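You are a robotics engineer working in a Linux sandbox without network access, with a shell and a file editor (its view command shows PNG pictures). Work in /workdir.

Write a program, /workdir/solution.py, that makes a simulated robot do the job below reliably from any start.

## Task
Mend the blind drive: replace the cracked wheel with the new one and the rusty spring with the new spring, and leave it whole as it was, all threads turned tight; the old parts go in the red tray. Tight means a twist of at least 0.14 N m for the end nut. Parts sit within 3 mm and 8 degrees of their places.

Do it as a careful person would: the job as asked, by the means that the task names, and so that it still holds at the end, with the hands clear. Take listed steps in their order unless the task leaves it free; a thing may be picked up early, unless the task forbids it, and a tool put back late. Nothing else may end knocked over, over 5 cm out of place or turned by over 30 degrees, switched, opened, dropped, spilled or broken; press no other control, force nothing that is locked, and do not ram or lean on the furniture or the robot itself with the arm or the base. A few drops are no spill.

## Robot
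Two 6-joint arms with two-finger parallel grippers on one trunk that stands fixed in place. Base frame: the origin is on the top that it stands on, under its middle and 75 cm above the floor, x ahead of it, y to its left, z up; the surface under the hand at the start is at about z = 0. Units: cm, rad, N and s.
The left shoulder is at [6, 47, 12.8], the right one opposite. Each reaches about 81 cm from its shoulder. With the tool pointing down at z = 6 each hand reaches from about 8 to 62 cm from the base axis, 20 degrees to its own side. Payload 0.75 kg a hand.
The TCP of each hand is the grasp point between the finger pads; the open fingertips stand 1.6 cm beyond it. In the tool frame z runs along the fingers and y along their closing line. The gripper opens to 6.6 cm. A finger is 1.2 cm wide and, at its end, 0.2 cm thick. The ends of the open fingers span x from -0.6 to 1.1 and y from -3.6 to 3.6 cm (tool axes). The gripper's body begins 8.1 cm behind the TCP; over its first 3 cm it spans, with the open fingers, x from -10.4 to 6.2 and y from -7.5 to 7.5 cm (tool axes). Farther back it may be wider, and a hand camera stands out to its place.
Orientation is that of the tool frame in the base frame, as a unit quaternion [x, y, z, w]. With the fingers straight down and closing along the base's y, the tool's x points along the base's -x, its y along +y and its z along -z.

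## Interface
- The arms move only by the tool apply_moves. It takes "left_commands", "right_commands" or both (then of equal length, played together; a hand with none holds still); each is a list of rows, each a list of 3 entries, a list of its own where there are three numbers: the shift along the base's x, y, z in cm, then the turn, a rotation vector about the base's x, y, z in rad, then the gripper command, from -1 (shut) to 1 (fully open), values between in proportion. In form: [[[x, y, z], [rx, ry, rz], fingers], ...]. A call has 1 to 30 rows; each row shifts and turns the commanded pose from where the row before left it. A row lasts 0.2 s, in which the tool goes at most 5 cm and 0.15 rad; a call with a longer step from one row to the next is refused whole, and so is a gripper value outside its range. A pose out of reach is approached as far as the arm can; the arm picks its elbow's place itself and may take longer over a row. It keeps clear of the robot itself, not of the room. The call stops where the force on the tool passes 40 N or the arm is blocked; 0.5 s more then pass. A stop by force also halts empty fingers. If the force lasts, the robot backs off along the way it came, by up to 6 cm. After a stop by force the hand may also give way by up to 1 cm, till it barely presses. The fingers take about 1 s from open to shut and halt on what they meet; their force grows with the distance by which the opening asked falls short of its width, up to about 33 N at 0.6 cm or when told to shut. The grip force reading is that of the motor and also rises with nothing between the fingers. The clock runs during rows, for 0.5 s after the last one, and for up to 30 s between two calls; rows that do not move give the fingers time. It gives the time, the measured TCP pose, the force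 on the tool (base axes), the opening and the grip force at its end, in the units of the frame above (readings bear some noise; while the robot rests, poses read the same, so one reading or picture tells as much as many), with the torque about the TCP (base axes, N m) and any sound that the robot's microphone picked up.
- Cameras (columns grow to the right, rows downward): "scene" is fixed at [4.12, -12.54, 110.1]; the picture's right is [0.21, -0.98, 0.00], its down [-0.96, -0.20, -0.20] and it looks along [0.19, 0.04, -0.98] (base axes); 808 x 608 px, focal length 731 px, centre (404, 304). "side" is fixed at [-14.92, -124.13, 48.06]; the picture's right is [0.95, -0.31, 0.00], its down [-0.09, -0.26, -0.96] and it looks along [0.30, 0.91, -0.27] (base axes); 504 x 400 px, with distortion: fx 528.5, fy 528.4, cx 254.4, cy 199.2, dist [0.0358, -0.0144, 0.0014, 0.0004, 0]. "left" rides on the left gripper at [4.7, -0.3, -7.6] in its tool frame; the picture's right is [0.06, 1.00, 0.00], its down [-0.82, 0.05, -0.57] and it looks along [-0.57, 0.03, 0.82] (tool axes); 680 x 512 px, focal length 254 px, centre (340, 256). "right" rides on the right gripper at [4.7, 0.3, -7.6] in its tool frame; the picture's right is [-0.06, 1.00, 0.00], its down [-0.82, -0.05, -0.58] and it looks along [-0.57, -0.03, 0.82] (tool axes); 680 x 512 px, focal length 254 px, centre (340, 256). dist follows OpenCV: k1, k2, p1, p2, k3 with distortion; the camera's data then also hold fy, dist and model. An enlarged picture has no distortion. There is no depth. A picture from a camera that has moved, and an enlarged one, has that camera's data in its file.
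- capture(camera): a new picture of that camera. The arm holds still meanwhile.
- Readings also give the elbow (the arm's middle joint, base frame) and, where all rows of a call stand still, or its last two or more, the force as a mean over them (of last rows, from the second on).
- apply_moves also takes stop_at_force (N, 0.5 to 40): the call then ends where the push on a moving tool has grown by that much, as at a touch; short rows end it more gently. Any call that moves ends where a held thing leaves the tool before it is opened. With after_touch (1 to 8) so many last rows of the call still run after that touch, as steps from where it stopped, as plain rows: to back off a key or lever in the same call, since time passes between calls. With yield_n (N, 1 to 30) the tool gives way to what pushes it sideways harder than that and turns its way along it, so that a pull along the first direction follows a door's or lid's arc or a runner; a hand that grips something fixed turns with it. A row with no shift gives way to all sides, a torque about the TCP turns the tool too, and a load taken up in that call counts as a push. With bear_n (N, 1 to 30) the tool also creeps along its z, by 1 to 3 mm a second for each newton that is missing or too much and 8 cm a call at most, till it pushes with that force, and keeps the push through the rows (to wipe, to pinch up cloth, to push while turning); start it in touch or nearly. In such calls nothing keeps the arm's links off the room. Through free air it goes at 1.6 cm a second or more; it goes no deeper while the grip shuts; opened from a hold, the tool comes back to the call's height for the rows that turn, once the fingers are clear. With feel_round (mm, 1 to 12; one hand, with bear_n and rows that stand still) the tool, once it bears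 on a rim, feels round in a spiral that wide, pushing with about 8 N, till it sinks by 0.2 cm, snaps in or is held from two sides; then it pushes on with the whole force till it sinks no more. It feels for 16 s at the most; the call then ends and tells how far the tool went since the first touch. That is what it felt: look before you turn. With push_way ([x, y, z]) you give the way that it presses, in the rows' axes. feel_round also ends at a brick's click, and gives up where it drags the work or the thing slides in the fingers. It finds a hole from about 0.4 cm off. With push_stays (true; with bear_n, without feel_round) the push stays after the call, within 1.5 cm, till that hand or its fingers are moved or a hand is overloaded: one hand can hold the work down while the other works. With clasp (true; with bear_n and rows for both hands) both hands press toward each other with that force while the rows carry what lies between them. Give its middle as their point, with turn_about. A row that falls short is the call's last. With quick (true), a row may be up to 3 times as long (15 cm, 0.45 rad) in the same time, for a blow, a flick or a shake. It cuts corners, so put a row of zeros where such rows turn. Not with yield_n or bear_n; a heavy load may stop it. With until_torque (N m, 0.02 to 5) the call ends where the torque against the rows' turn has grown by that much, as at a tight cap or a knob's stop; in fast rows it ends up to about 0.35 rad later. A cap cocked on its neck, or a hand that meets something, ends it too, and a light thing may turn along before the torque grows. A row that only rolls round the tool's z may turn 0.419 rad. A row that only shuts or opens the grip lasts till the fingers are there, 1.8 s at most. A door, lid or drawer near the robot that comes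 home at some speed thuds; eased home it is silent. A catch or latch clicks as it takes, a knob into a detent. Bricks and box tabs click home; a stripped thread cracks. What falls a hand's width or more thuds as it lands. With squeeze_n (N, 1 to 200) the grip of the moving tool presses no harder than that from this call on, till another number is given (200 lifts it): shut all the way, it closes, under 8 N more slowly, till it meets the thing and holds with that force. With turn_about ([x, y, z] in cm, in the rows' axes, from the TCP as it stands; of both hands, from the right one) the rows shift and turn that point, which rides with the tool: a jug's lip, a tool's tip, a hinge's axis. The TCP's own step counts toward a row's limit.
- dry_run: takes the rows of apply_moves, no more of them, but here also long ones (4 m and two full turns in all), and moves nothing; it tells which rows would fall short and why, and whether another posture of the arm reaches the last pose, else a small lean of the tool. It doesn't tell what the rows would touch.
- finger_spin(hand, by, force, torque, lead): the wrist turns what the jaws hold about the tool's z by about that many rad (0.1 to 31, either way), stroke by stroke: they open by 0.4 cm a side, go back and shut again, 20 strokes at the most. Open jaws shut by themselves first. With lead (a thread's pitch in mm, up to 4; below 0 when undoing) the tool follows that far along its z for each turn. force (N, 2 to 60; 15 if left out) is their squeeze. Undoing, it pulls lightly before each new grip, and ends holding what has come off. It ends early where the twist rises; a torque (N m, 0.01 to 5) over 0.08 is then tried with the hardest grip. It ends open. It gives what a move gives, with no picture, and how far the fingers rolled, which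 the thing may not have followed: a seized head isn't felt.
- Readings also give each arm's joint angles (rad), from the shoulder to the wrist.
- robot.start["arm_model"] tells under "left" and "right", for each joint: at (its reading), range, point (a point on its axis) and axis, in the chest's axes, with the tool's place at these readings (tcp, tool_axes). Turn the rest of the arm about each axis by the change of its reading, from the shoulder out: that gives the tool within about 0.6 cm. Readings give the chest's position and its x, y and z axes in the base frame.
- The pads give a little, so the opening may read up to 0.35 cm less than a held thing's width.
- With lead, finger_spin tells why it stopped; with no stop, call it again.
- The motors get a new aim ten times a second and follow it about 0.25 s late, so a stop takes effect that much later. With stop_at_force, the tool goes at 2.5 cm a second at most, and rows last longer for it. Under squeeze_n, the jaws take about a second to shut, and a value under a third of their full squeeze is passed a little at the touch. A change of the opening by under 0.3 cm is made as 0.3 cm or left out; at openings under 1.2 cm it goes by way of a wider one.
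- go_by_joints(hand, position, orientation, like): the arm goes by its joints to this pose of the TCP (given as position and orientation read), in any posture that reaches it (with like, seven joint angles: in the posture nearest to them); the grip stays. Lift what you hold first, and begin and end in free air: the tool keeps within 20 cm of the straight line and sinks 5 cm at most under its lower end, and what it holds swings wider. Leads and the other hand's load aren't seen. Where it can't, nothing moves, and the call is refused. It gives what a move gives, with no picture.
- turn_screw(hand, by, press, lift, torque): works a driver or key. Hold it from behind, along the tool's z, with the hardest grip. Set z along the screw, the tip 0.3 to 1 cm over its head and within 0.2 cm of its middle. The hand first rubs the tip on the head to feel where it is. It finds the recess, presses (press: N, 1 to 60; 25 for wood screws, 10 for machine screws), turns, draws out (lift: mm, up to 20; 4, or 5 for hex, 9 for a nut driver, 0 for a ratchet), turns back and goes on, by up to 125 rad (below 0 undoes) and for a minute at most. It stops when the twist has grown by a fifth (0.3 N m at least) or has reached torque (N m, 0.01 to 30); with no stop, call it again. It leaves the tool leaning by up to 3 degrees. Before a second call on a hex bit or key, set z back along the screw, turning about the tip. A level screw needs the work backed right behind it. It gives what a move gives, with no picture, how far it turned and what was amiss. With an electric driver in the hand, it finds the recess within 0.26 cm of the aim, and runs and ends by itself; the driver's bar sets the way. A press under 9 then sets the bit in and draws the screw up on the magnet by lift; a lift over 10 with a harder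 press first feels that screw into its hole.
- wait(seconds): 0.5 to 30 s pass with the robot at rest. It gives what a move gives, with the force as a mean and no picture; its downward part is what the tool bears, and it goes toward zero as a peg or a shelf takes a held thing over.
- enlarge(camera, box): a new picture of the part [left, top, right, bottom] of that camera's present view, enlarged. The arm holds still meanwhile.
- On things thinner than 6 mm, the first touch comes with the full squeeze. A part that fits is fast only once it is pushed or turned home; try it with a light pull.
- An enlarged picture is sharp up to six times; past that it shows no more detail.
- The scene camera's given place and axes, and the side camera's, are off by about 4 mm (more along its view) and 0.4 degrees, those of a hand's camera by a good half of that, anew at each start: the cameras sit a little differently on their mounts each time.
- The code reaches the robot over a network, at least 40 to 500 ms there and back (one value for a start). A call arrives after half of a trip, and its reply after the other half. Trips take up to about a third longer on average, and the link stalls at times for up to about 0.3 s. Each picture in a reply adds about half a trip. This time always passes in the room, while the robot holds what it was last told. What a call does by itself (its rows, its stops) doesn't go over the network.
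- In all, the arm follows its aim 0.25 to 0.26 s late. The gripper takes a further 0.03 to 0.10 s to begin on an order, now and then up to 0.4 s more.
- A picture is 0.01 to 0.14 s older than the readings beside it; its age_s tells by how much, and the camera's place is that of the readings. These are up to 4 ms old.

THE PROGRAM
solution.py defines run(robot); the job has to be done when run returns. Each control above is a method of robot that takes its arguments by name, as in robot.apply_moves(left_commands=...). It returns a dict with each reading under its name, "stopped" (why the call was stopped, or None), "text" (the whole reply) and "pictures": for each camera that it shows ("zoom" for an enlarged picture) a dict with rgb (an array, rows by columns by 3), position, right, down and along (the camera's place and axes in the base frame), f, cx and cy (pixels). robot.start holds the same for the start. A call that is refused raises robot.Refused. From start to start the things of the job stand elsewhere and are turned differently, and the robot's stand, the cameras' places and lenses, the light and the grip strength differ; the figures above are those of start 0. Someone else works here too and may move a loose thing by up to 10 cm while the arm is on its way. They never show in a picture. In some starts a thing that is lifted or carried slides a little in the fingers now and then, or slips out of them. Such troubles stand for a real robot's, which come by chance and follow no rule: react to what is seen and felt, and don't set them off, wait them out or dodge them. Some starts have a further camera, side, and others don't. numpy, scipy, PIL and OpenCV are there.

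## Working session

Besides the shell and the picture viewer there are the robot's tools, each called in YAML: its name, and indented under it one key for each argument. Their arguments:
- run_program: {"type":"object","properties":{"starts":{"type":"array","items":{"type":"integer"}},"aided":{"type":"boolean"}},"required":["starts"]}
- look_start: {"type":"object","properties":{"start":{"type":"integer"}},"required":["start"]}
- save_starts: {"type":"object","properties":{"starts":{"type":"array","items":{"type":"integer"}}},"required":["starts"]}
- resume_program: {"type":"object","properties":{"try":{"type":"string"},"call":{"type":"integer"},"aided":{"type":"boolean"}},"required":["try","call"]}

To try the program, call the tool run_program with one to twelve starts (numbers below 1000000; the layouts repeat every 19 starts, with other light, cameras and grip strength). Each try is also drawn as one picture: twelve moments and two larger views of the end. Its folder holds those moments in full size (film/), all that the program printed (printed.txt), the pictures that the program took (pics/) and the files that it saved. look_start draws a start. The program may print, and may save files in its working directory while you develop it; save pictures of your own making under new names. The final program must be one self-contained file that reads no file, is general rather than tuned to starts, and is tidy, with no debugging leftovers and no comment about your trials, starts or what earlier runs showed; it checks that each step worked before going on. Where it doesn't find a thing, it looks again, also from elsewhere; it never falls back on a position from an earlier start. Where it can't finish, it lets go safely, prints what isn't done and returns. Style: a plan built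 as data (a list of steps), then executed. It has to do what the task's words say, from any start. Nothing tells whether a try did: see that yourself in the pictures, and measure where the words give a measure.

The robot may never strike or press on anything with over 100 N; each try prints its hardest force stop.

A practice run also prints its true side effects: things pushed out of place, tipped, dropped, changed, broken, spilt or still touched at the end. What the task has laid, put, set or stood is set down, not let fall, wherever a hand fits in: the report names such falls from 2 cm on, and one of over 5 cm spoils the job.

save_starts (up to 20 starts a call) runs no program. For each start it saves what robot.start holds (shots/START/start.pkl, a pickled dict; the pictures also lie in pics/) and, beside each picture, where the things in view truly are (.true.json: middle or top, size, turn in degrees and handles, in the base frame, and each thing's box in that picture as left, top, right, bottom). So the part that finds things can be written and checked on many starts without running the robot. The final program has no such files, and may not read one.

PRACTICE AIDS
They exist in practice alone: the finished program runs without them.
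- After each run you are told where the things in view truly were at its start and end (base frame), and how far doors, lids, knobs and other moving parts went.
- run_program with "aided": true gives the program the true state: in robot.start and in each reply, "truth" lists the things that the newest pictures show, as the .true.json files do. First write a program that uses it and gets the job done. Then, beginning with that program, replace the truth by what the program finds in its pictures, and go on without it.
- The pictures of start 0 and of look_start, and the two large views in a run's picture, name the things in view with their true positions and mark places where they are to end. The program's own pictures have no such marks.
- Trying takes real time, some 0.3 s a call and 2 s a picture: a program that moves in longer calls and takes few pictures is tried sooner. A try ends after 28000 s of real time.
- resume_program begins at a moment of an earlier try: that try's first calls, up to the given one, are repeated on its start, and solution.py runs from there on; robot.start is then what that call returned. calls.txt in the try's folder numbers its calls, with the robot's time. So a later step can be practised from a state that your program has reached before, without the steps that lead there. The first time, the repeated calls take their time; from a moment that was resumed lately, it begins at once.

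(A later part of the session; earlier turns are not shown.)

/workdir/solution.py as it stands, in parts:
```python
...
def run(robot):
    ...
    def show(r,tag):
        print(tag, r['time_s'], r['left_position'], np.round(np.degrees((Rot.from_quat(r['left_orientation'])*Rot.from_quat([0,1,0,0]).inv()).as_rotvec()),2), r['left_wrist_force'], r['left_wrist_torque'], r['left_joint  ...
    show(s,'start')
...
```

```bash
cd /workdir; cat > dev.py <<'E'
import json,pickle,numpy as np,cv2
from PIL import Image
def load(f):
    f=f.replace('.png','')
    p=json.load(open(f+'.json'))
    p={k:(np.array(v,float) if isinstance(v,list) else v) for k,v in p.items()}
    p['rgb']=np.array(Image.open(f+'.png').convert('RGB'))
    return p
def start(i): return pickle.load(open(f'/workdir/shots/{i}/start.pkl','rb'))
def truth(i):
    d={}
    for c in ('scene','left','right','side'):
        try:
            for t in json.load(open(f'/workdir/shots/{i}/pics/000_{c}.true.json'))['things']:
                if 'centre' in t: d.setdefault(t['name'],t)
        except FileNotFoundError: pass
    return d
def back(p,uv,z):
    d=p['along']+p['right']*(uv[0]-p['cx'])/p['f']+p['down']*(uv[1]-p['cy'])/p['f']
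    return p['position']+d*(z-p['position'][2])/d[2]
def up(im,s=2,g=0.7):
    im=(255*(im/255.)**g).astype(np.uint8)
    return cv2.resize(im,None,fx=s,fy=s,interpolation=cv2.INTER_CUBIC)
E
python3 -c "
from dev import *
p=load('runs/002_start0/pics/005_zoom.png'); Image.fromarray(up(p['rgb'],2)).save('tmp/a.png')
p=load('runs/002_start0/pics/008_zoom.png'); Image.fromarray(up(p['rgb'][80:370,60:400],4,0.55)).save('tmp/b.png')
"; cat runs/003_start0/pics/004_zoom.json runs/003_start0/pics/003_left.json
```

```text
{"position": [32.5, 15.51, 24.38], "right": [-0.0578, 0.9981, 0.0177], "down": [0.8267, 0.0379, 0.5614], "along": [0.5597, 0.0471, -0.8274], "f": 616.8, "cx": 340.0, "cy": 501.3, "age_s": 0.032}{"position": [32.5, 15.51, 24.38], "right": [-0.0578, 0.9981, 0.0178], "down": [0.8267, 0.0378, 0.5613], "along": [0.5596, 0.0472, -0.8274], "f": 254.0, "cx": 340.0, "cy": 256.0, "age_s": 0.022}
```

View /workdir/tmp/a.png

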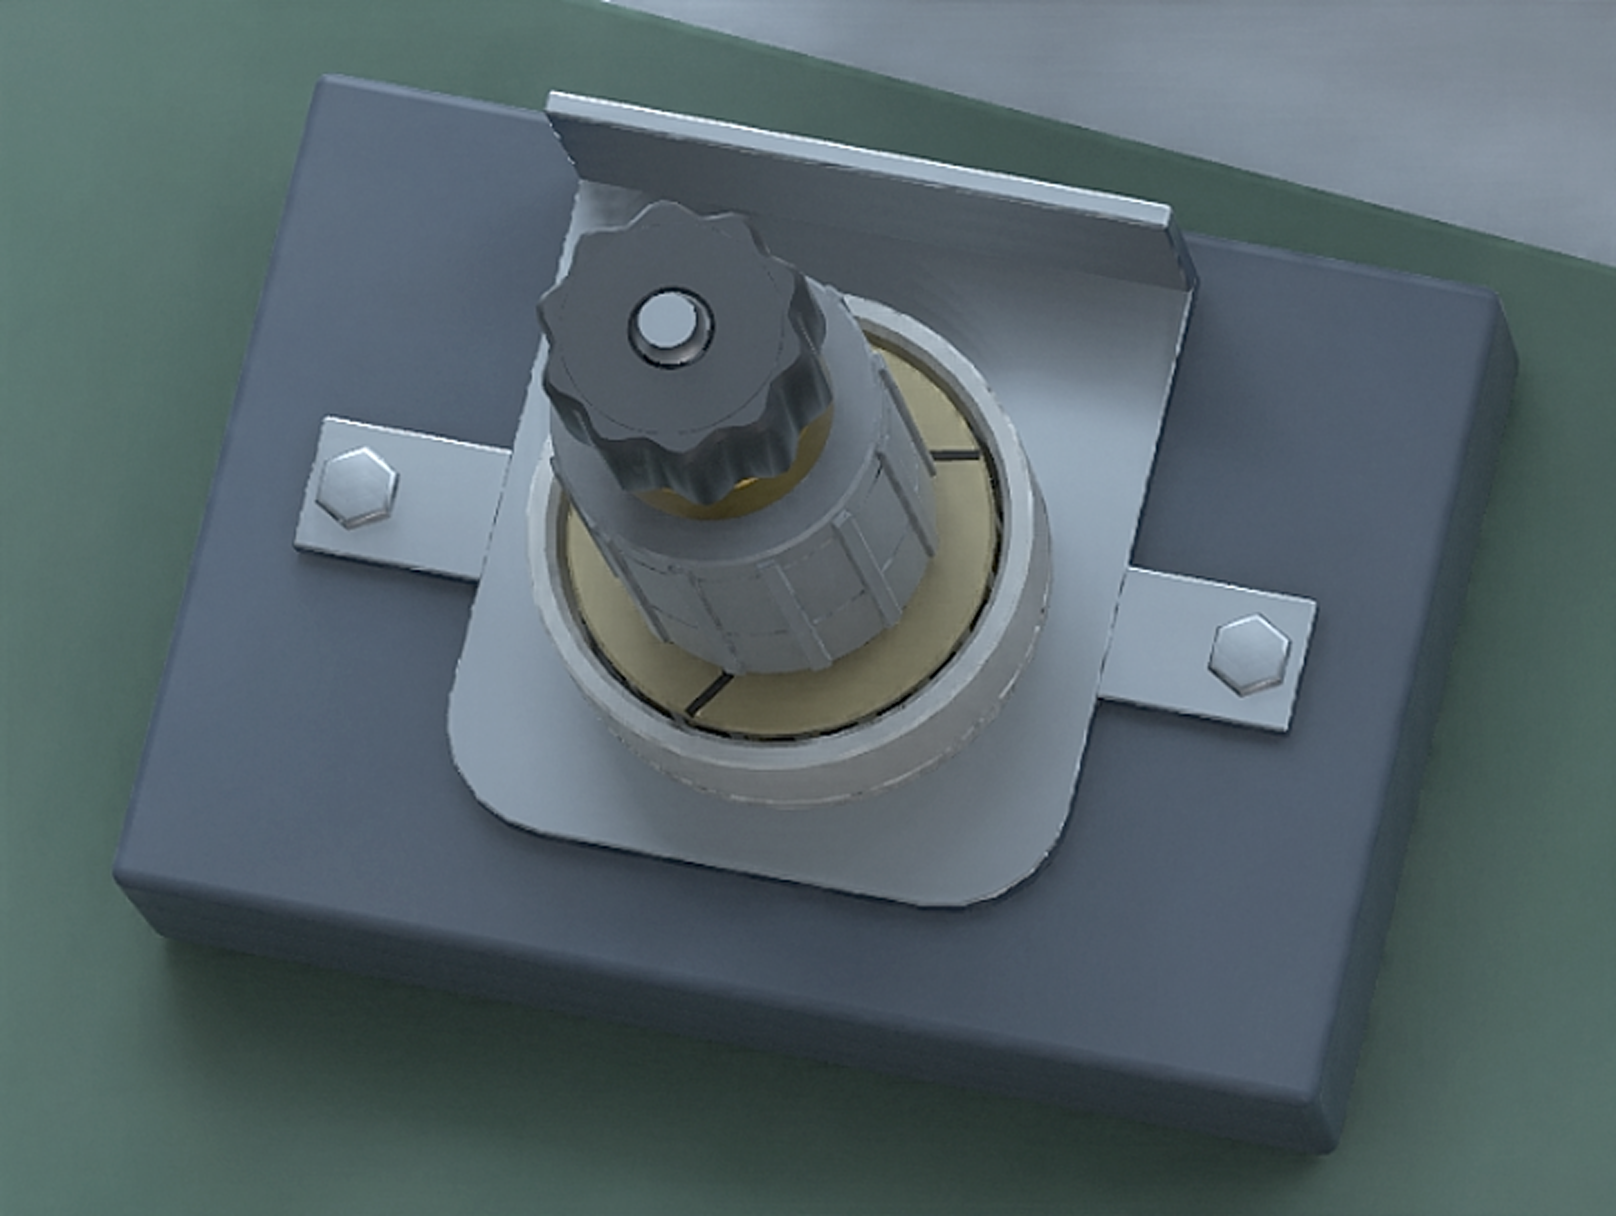

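View /workdir/tmp/b.png

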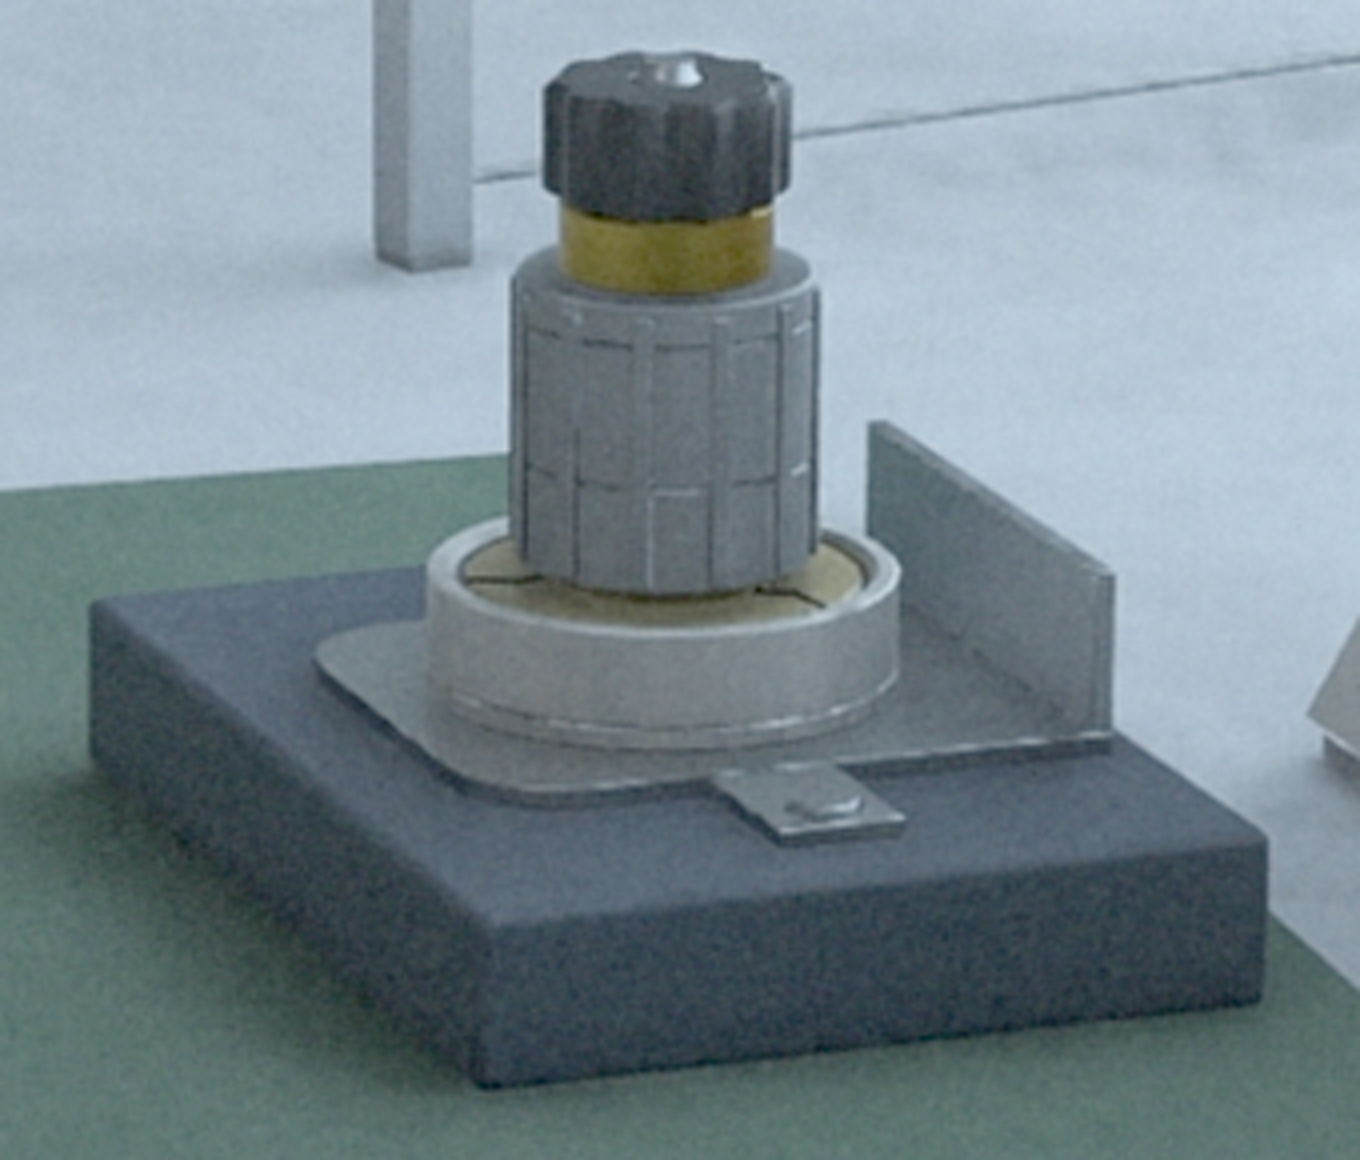

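```bash
cd /workdir; python3 -c "
from dev import *
p=load('runs/002_start0/pics/005_zoom.png')
def B(u,v,z): return back(p,(u/2,v/2),z)
c=(B(358,486,3.4)+B(1248,655,3.4))/2; ex=B(1248,655,3.4)-B(358,486,3.4); print(c,np.linalg.norm(ex)); ex/=np.linalg.norm(ex); ey=np.cross([0,0,1],ex)
print(np.degrees(np.arctan2(ex[1],ex[0])))
def L(n,u,v,z):
    d=B(u,v,z)-c; print(n,np.round([d@ex,d@ey,z],2))
for n,u,v,z in [('blk',322,73,2.8),('blk',1495,290,2.8),('blk',115,872,2.8),('blk',1315,1095,2.8),('bot',1335,1152,.6),('bot',165,936,.6),('bot',1518,360,.6),
 ('tab',326,417,3.1),('tab',295,545,3.1),('tab',1316,602,3.1),('tab',1286,729,3.1),('tabin',1131,568,3.1),('tabin',1100,694,3.1),('tabin',511,451,3.1),('tabin',481,577,3.1),
 ('front',600,843,3.1),('front',850,892,3.1),('corner',930,906,3.1),('corner',1040,865,3.1),('corner',1075,790,3.1),('corner',470,790,3.1),('flange foot',582,180,3.1),('flange foot',1188,290,3.1),
 ('fl',550,92,5.1),('fl',1170,207,5.1),('fl',546,110,5.1),('fl',1166,225,5.1),('stud',666,319,10.9),('stud',694,319,10.9),('hole',628,326,10.7),('hole',714,326,10.7),('nut',537,310,10.7),('nut',806,336,10.7)]: L(n,u,v,z)
"
```

```text
[36.45217957 16.2172694   3.4       ] 10.406174795544745
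-89.14301153869198
blk [-7.01  4.99  2.8 ]
blk [6.88 5.03 2.8 ]
blk [-6.99 -4.84  2.8 ]
blk [ 6.98 -4.76  2.8 ]
bot [ 6.92 -4.81  0.6 ]
bot [-6.96 -4.91  0.6 ]
bot [6.9  5.01 0.6 ]
tab [-5.86  0.83  3.1 ]
tab [-5.83 -0.74  3.1 ]
tab [5.76 0.86 3.1 ]
tab [ 5.76 -0.68  3.1 ]
tabin [3.6  0.85 3.1 ]
tabin [ 3.59 -0.69  3.1 ]
tabin [-3.68  0.84  3.1 ]
tabin [-3.66 -0.7   3.1 ]
front [-1.58 -3.52  3.1 ]
front [ 1.34 -3.53  3.1 ]
corner [ 2.27 -3.52  3.1 ]
corner [ 3.38 -2.8   3.1 ]
corner [ 3.57 -1.86  3.1 ]
corner [-3.18 -3.19  3.1 ]
flange foot [-3.66  4.19  3.1 ]
flange foot [3.48 4.24 3.1 ]
fl [-3.67  4.46  5.1 ]
fl [3.53 4.48 5.1 ]
fl [-3.66  4.24  5.1 ]
fl [3.53 4.26 5.1 ]
stud [-0.08  0.15 10.9 ]
stud [ 0.21  0.21 10.9 ]
hole [-0.52  0.06 10.7 ]
hole [ 0.38  0.24 10.7 ]
nut [-1.51  0.05 10.7 ]
nut [ 1.37  0.32 10.7 ]
```

```bash
cd /workdir; python3 -c "
from dev import *
ims=[]
for i in range(0,19,2):
    s=start(i)
    row=[]
    for h in ('left','right'):
        p=s['pictures'][h]; row.append(up(p['rgb'][180:280,220:470],3,0.55))
    ims.append(np.hstack(row))
Image.fromarray(np.vstack([np.hstack([ims[k]]) for k in range(6)])).save('tmp/a.png')
from scipy.spatial.transform import Rotation as R
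for i in range(19):
    s=start(i)
    for h in ('left','right'):
        p=s['pictures'][h]; Rt=R.from_quat(s[h+'_orientation']).as_matrix()
        print(i,h,p['rgb'].shape,p['f'],np.round(Rt.T@(p['position']-s[h+'_position']),2),np.round(Rt.T@p['right'],3),np.round(Rt.T@p['along'],3),s[h+'_opening'])
"
```

```text
0 left (512, 680, 3) 254.0 [ 4.75 -0.22 -7.63] [0.062 0.998 0.003] [-0.573  0.033  0.819] 6.6
0 right (512, 680, 3) 254.0 [ 4.71  0.26 -7.47] [-0.059  0.998  0.002] [-0.575 -0.035  0.817] 6.6
1 left (512, 680, 3) 254.0 [ 4.68 -0.29 -7.59] [ 0.06   0.998 -0.002] [-0.575  0.036  0.818] 6.6
1 right (512, 680, 3) 254.0 [ 4.74  0.29 -7.5 ] [-0.059  0.998 -0.001] [-0.574 -0.033  0.818] 6.6
2 left (512, 680, 3) 254.0 [ 4.72 -0.23 -7.62] [ 0.062  0.998 -0.001] [-0.574  0.036  0.818] 6.6
2 right (512, 680, 3) 254.0 [ 4.71  0.24 -7.45] [-0.058  0.998 -0.001] [-0.573 -0.032  0.819] 6.6
3 left (512, 680, 3) 254.0 [ 4.75 -0.27 -7.62] [ 0.06   0.998 -0.   ] [-0.574  0.034  0.818] 6.59
3 right (512, 680, 3) 254.0 [ 4.66  0.24 -7.48] [-0.061  0.998 -0.   ] [-0.574 -0.035  0.818] 6.59
4 left (512, 680, 3) 254.0 [ 4.74 -0.24 -7.6 ] [0.061 0.998 0.   ] [-0.574  0.035  0.818] 6.59
4 right (512, 680, 3) 254.0 [ 4.72  0.27 -7.49] [-0.059  0.998  0.001] [-0.574 -0.035  0.818] 6.59
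5 left (512, 680, 3) 254.0 [ 4.72 -0.35 -7.61] [ 0.061  0.998 -0.   ] [-0.574  0.036  0.818] 6.6
5 right (512, 680, 3) 254.0 [ 4.66  0.32 -7.47] [-0.061  0.998 -0.001] [-0.572 -0.034  0.819] 6.6
6 left (512, 680, 3) 254.0 [ 4.66 -0.32 -7.62] [ 0.059  0.998 -0.001] [-0.574  0.035  0.819] 6.6
6 right (512, 680, 3) 254.0 [ 4.68  0.31 -7.5 ] [-0.061  0.998 -0.   ] [-0.573 -0.034  0.819] 6.6
7 left (512, 680, 3) 254.0 [ 4.76 -0.25 -7.58] [ 0.058  0.998 -0.   ] [-0.574  0.034  0.818] 6.61
7 right (512, 680, 3) 254.0 [ 4.7   0.25 -7.5 ] [-0.061  0.998 -0.001] [-0.574 -0.034  0.818] 6.61
8 left (512, 680, 3) 254.0 [ 4.78 -0.24 -7.62] [ 0.059  0.998 -0.002] [-0.575  0.036  0.818] 6.59
8 right (512, 680, 3) 254.0 [ 4.68  0.23 -7.49] [-0.058  0.998 -0.002] [-0.574 -0.032  0.818] 6.59
9 left (512, 680, 3) 254.0 [ 4.62 -0.31 -7.64] [0.06  0.998 0.002] [-0.575  0.033  0.817] 6.6
9 right (512, 680, 3) 254.0 [ 4.71  0.3  -7.46] [-0.06   0.998 -0.001] [-0.576 -0.034  0.817] 6.6
10 left (512, 680, 3) 254.0 [ 4.65 -0.23 -7.61] [0.06  0.998 0.001] [-0.573  0.034  0.819] 6.6
10 right (512, 680, 3) 254.0 [ 4.74  0.29 -7.5 ] [-0.058  0.998  0.001] [-0.573 -0.034  0.819] 6.6
11 left (512, 680, 3) 254.0 [ 4.72 -0.33 -7.65] [0.059 0.998 0.001] [-0.574  0.034  0.818] 6.6
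11 right (512, 680, 3) 254.0 [ 4.65  0.29 -7.49] [-0.062  0.998 -0.001] [-0.575 -0.035  0.818] 6.6
12 left (512, 680, 3) 254.0 [ 4.68 -0.24 -7.6 ] [0.061 0.998 0.002] [-0.573  0.034  0.819] 6.59
12 right (512, 680, 3) 254.0 [ 4.75  0.26 -7.49] [-0.061  0.998  0.   ] [-0.573 -0.035  0.819] 6.59
13 left (512, 680, 3) 254.0 [ 4.77 -0.27 -7.59] [0.063 0.998 0.001] [-0.573  0.035  0.819] 6.6
13 right (512, 680, 3) 254.0 [ 4.65  0.27 -7.52] [-0.059  0.998  0.   ] [-0.573 -0.034  0.819] 6.6
14 left (512, 680, 3) 254.0 [ 4.79 -0.28 -7.61] [ 0.06   0.998 -0.   ] [-0.575  0.035  0.817] 6.61
14 right (512, 680, 3) 254.0 [ 4.64  0.24 -7.51] [-0.061  0.998  0.   ] [-0.574 -0.035  0.818] 6.61
15 left (512, 680, 3) 254.0 [ 4.67 -0.33 -7.63] [0.058 0.998 0.001] [-0.574  0.033  0.818] 6.6
15 right (512, 680, 3) 254.0 [ 4.72  0.33 -7.47] [-0.062  0.998  0.   ] [-0.574 -0.036  0.818] 6.6
16 left (512, 680, 3) 254.0 [ 4.62 -0.28 -7.62] [0.061 0.998 0.   ] [-0.575  0.035  0.817] 6.6
16 right (512, 680, 3) 254.0 [ 4.75  0.32 -7.45] [-0.058  0.998  0.   ] [-0.575 -0.034  0.817] 6.6
17 left (512, 680, 3) 254.0 [ 4.72 -0.34 -7.63] [0.059 0.998 0.001] [-0.573  0.033  0.819] 6.59
17 right (512, 680, 3) 254.0 [ 4.66  0.31 -7.49] [-0.059  0.998 -0.001] [-0.574 -0.034  0.818] 6.59
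18 left (512, 680, 3) 254.0 [ 4.65 -0.23 -7.62] [0.06  0.998 0.001] [-0.574  0.034  0.818] 6.6
18 right (512, 680, 3) 254.0 [ 4.73  0.23 -7.47] [-0.059  0.998  0.001] [-0.573 -0.034  0.819] 6.6
```

View /workdir/tmp/a.png

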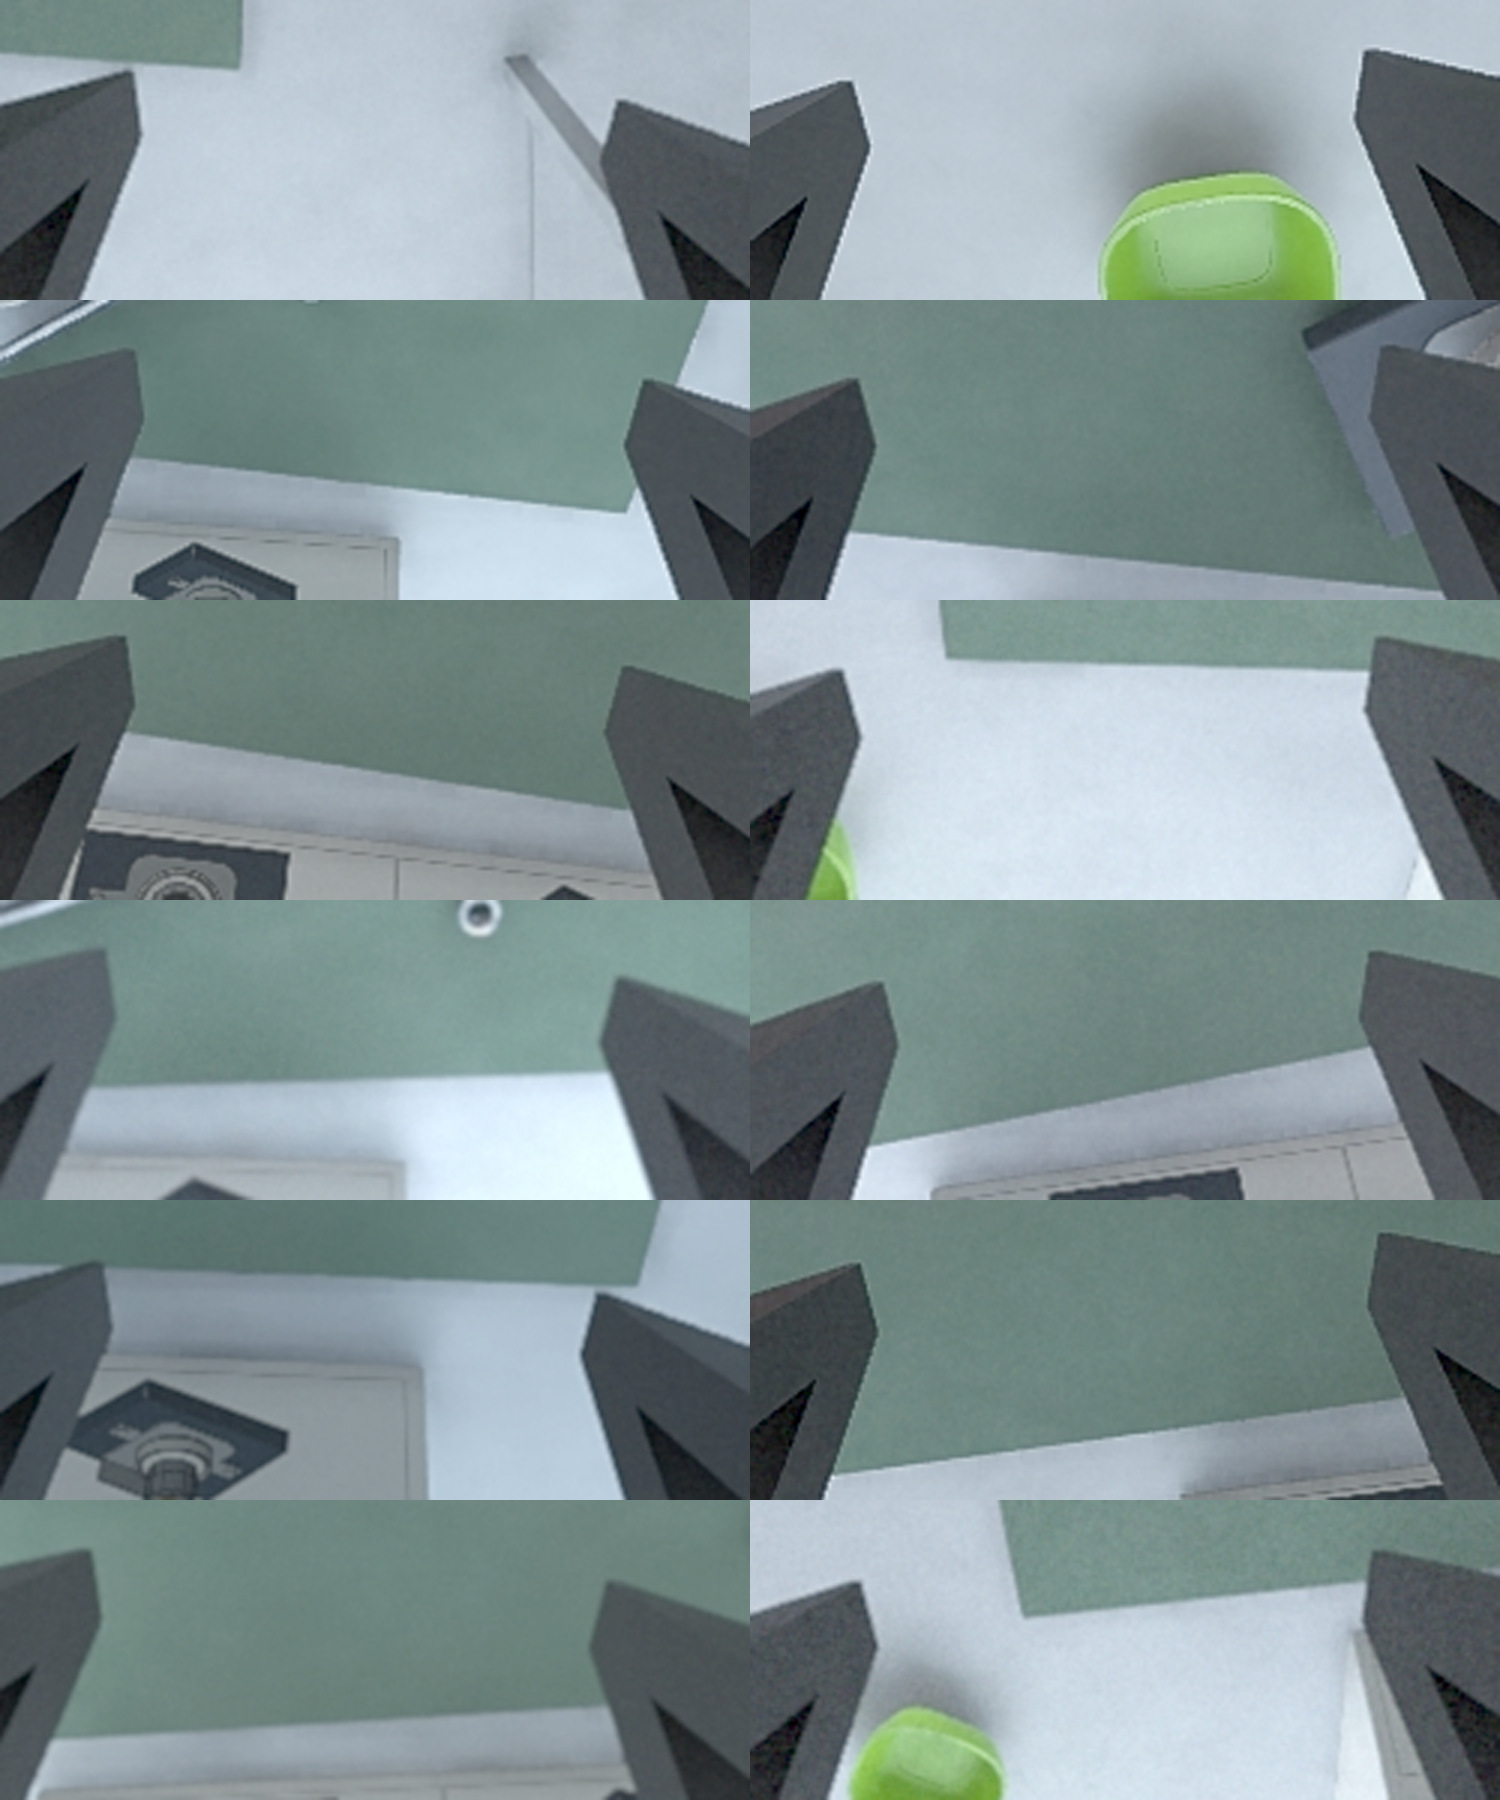

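```bash
cd /workdir; cat > kin.py <<'E'
import numpy as np
from scipy.spatial.transform import Rotation as Rot
def pose(R=np.eye(3),p=(0,0,0)):
    T=np.eye(4); T[:3,:3]=R; T[:3,3]=p; return T
def rot(v): return Rot.from_rotvec(v).as_matrix()
def rotvec(R): return Rot.from_matrix(R).as_rotvec()
def gap(A,B): return np.r_[A[:3,3]-B[:3,3],rotvec(A[:3,:3]@B[:3,:3].T)]
J6=[0,1,3,4,5,6]
class Kin:
    def __init__(s,start,h):
        m=start['arm_model'][h]; c=np.array([0,0,12.8])
        s.at=np.array(m['at'])[J6]; s.pt=np.array(m['point'])[J6]+c; s.ax=np.array(m['axis'])[J6]; s.ax/=np.linalg.norm(s.ax,axis=1)[:,None]
        s.T0=pose(Rot.from_matrix(np.array(m['tool_axes']).T).as_matrix(),np.array(m['tcp'])+c); s.range=np.array(m['range'])[J6]
    def fk(s,q,jac=False):
        T=np.eye(4); A=[];P=[]
        for a,p,d in zip(s.ax,s.pt,q-s.at):
            A.append(T[:3,:3]@a); P.append(T[:3,:3]@p+T[:3,3])
            R=rot(a*d); T=T@pose(R,p-R@p)
        T=T@s.T0
        if not jac: return T
        A=np.array(A);P=np.array(P)
        return T,np.vstack([np.cross(A,T[:3,3]-P).T,A.T])
    def ik(s,G,q):
        q=np.array(q,float)
        for _ in range(40):
            T,J=s.fk(q,True); e=gap(G,T)
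            if np.abs(e).max()<1e-6: break
            d=np.linalg.solve(J,e); q+=d*min(1,0.3/np.abs(d).max())
        return q
E
cat > tmp/an1.py <<'E'
import sys; sys.path.insert(0,'/workdir')
from dev import *; from kin import *
import re
s=start(0); K=Kin(s,'left')
C=pose(Rot.from_quat(s['left_orientation']).as_matrix(),[37.3,15.5,17])
for l in open('runs/003_start0/printed.txt'):
    if not (l.startswith('[') or l.startswith('go')): continue
    g=re.findall(r'\[([^\]]*)\]',l)
    f=lambda t: np.array([float(x) for x in t.replace(',',' ').split()])
    if l.startswith('['): C[:3,3]+=f(g[0]); g=g[1:]
    q=f(g[4])[J6]; qc=K.ik(C,q)
    print(np.round(C[:3,3],1),np.round(K.fk(q)[:3,3]-f(g[0]),2),np.round((qc-q)*1000).astype(int),np.round(q*1000).astype(int),f(g[2]))
E
python3 tmp/an1.py
```

```text
[37.3 15.5 17. ] [ 0. -0.  0.] [  0   9 -25   8   9   2] [ 785  304 1368    0 1496  780] [-3.5  3.5 -2. ]
[37.4 15.5 17. ] [-0.02  0.03  0.05] [ -1   8 -22   8   7  -2] [ 785  307 1361    0 1499  782] [-4.   3.3 -1.8]
[37.5 15.5 17. ] [ 0.01  0.   -0.  ] [ -3   7 -20   8   6  -3] [ 785  311 1356    0 1501  782] [-4.2  3.4 -1.8]
[37.6 15.5 17. ] [ 0.    0.03 -0.03] [ -5   4 -19   8   5  -5] [ 785  316 1351    0 1503  782] [-3.9  4.8 -1.8]
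[37.7 15.5 17. ] [ 0.01 -0.01  0.03] [ -6   7 -21   8   7  -6] [ 785  316 1349    0 1503  782] [-4.2  3.4 -1.7]
[37.8 15.5 17. ] [-0.04  0.02 -0.03] [ -8   7 -22   7   7  -6] [ 785  318 1346    0 1504  780] [-3.8  3.8 -1.1]
[37.9 15.5 17. ] [ 0.04 -0.01 -0.  ] [ -8   7 -20   7   6  -7] [ 784  321 1340    0 1506  780] [-4.8  4.1 -1.8]
[37.8 15.5 17. ] [ 0.02  0.   -0.  ] [ -7   4 -16   7   5  -6] [ 784  321 1340    0 1506  780] [-3.2  3.1 -0.6]
[37.7 15.5 17. ] [ 0.01  0.01 -0.  ] [ -5   2 -12   8   4  -4] [ 784  321 1340    0 1506  780] [-3.   2.3 -0.5]
[37.6 15.5 17. ] [-0.01  0.03  0.  ] [-4 -1 -7  8  4 -3] [ 784  321 1339    0 1504  780] [ 1.9 -0.8  0.3]
[37.5 15.5 17. ] [0.   0.03 0.01] [-2 -3 -3  8  3 -1] [ 784  321 1339    0 1504  780] [ 1.6 -1.   0.7]
[37.4 15.5 17. ] [0.04 0.01 0.03] [ 0 -6 -3  8  5  0] [ 784  321 1342    0 1501  780] [ 2.7 -1.8  0.7]
[37.3 15.5 17. ] [ 0.02  0.04 -0.01] [ 1 -8 -1  8  4  2] [ 784  321 1344    0 1501  780] [ 2.2 -3.4  1.1]
[37.2 15.5 17. ] [-0.01 -0.01  0.02] [  2 -11   1   8   2   2] [ 785  321 1346    0 1501  782] [ 3.2 -2.8  1.1]
[37.1 15.5 17. ] [0.03 0.03 0.02] [  3 -13   4   8   1   0] [ 785  321 1347    0 1501  785] [ 4.2 -2.8  1.1]
[37.  15.5 17. ] [0.04 0.03 0.02] [  5 -16   1   8   2   2] [ 785  321 1353    0 1499  785] [ 4.  -4.   0.6]
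[36.9 15.5 17. ] [0.02 0.04 0.02] [  5 -18  -2   8   4   1] [ 787  321 1360    0 1496  787] [ 5.3 -4.5  1.1]
[36.9 15.6 17. ] [0.02 0.05 0.08] [  3 -19   1   8   2   0] [ 787  319 1361    0 1496  787] [ 5.7 -3.4  0.2]
[36.9 15.7 17. ] [ 0.02  0.02 -0.05] [  1 -20   1   8   3  -2] [ 787  318 1365    0 1494  787] [ 3.9 -4.   1.1]
[36.9 15.8 17. ] [0.   0.06 0.07] [  0 -17  -1   8   2  -4] [ 787  312 1370    0 1494  787] [ 4.3 -3.3  1.9]
[36.9 15.9 17. ] [0.01 0.05 0.01] [ -2 -18   1   8   1  -5] [ 787  311 1372    0 1494  787] [ 4.8 -4.1  0.9]
[36.9 16.  17. ] [-0.01  0.08 -0.04] [ -3 -21   3   8   0  -7] [ 787  311 1374    0 1494  787] [ 4.5 -3.8  0.7]
[36.9 16.1 17. ] [0.03 0.05 0.05] [ -5 -19   1   8   1  -8] [ 787  307 1379    0 1491  787] [ 3.4 -4.   1.1]
[36.9 16.  17. ] [0.03 0.04 0.04] [ -3 -17  -2   8   3  -7] [ 787  307 1379    0 1491  787] [ 3.5 -1.  -0.3]
[36.9 15.9 17. ] [0.04 0.03 0.04] [ -2 -14  -6   8   4  -5] [ 787  307 1379    0 1491  787] [ 2.3 -2.   0.4]
[36.9 15.8 17. ] [ 0.01  0.05 -0.02] [  0 -12 -12   8   4  -4] [ 787  307 1381    0 1492  787] [ 0.8 -0.7 -1.4]
[36.9 15.7 17. ] [0.05 0.02 0.01] [  1  -9 -13   8   5  -2] [ 787  307 1379    0 1492  787] [ 0.8  0.4 -0.9]
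[36.9 15.6 17. ] [0.02 0.04 0.01] [  3  -5 -17   8   4   0] [ 787  305 1379    0 1494  787] [-1.8  2.6 -1.8]
[36.9 15.5 17. ] [-0.02 -0.04  0.05] [  3  -2 -19   8   6   1] [ 789  305 1377    0 1494  787] [-1.6  2.5 -2.4]
[36.9 15.4 17. ] [-0.03  0.    0.04] [  4   0 -21   8   5   3] [ 789  305 1375    0 1496  787] [-2.3  2.6 -2.5]
[36.9 15.3 17. ] [-0.03 -0.04  0.09] [  4   3 -17   8   6   2] [ 791  305 1368    0 1496  789] [-2.7  2.9 -2. ]
[36.9 15.2 17. ] [ 0.02 -0.    0.05] [  4   5 -21   8   7   1] [ 792  305 1368    0 1496  792] [-2.3  3.6 -1.9]
[36.9 15.1 17. ] [-0.04  0.01 -0.05] [  4   4 -17   8   4   1] [ 794  309 1360    0 1501  794] [-3.7  5.  -2. ]
[36.9 15.1 17.1] [-0.03 -0.01  0.01] [  2   4 -16   8   4  -1] [ 796  309 1356    0 1504  796] [-3.   4.1 -1.1]
[36.9 15.1 17.2] [-0.04  0.01 -0.01] [  2   3 -19   8   5  -1] [ 796  309 1356    0 1506  796] [-2.6  2.5 -2.1]
[36.9 15.1 17.3] [-0.03  0.02  0.01] [  2   3 -20   8   4  -1] [ 796  309 1354    0 1510  796] [-3.2  3.5 -1.7]
[36.9 15.1 17.4] [ 0.03 -0.03  0.02] [  2   3 -18   8   6  -1] [ 796  309 1349    0 1511  796] [-3.2  4.3 -1.7]
[36.9 15.1 17.5] [ 0.   -0.01  0.03] [  2   2 -19   8   6  -1] [ 796  309 1347    0 1515  796] [-3.6  2.9 -1.8]
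[36.9 15.1 17.6] [-0.02  0.02  0.02] [  2   2 -22   8   7  -1] [ 796  309 1347    0 1517  796] [-2.1  2.5 -1. ]
[36.9 15.1 17.5] [ 0.02  0.05 -0.  ] [  2   2 -16   8   3  -1] [ 796  309 1344    0 1518  796] [-2.6  4.3 -2.1]
[36.9 15.1 17.4] [0.03 0.04 0.04] [  2   3 -11   8   0  -1] [ 796  309 1342    0 1517  796] [-1.9  1.9 -1. ]
[36.9 15.1 17.3] [0.04 0.03 0.03] [ 2  3 -8  8  3 -1] [ 796  309 1342    0 1511  796] [ 0.2  0.2 -0.1]
[36.9 15.1 17.2] [-0.03 -0.02 -0.05] [ 0  1 -5  8  1 -1] [ 798  311 1342    0 1510  796] [-0.9  2.9  0.3]
[36.9 15.1 17.1] [-0.02 -0.03 -0.04] [ 0  2 -2  8  0 -1] [ 798  311 1342    0 1508  796] [0.1 1.7 0.1]
[36.9 15.1 17. ] [-0.01 -0.05 -0.01] [ 0  2  1  8  1 -1] [ 798  311 1342    0 1504  796] [-0.1  1.1  1.2]
[36.9 15.1 16.9] [-0.04 -0.02 -0.04] [ 0  2  2  8  0 -1] [ 798  311 1344    0 1501  796] [0.5 0.1 0.8]
[36.9 15.1 16.8] [-0.04 -0.03 -0.02] [ 0  2  3  8  1 -1] [ 798  311 1346    0 1497  796] [ 0.8 -1.   1.4]
[36.9 15.1 16.7] [-0.03 -0.02  0.05] [ 0  2  6  8 -1 -2] [ 798  312 1346    0 1496  796] [0.  0.5 1.3]
[36.9 15.1 16.6] [-0.02 -0.03  0.07] [ 0  2  5  8  0 -2] [ 798  312 1349    0 1492  796] [ 0.3 -1.   2.7]
```

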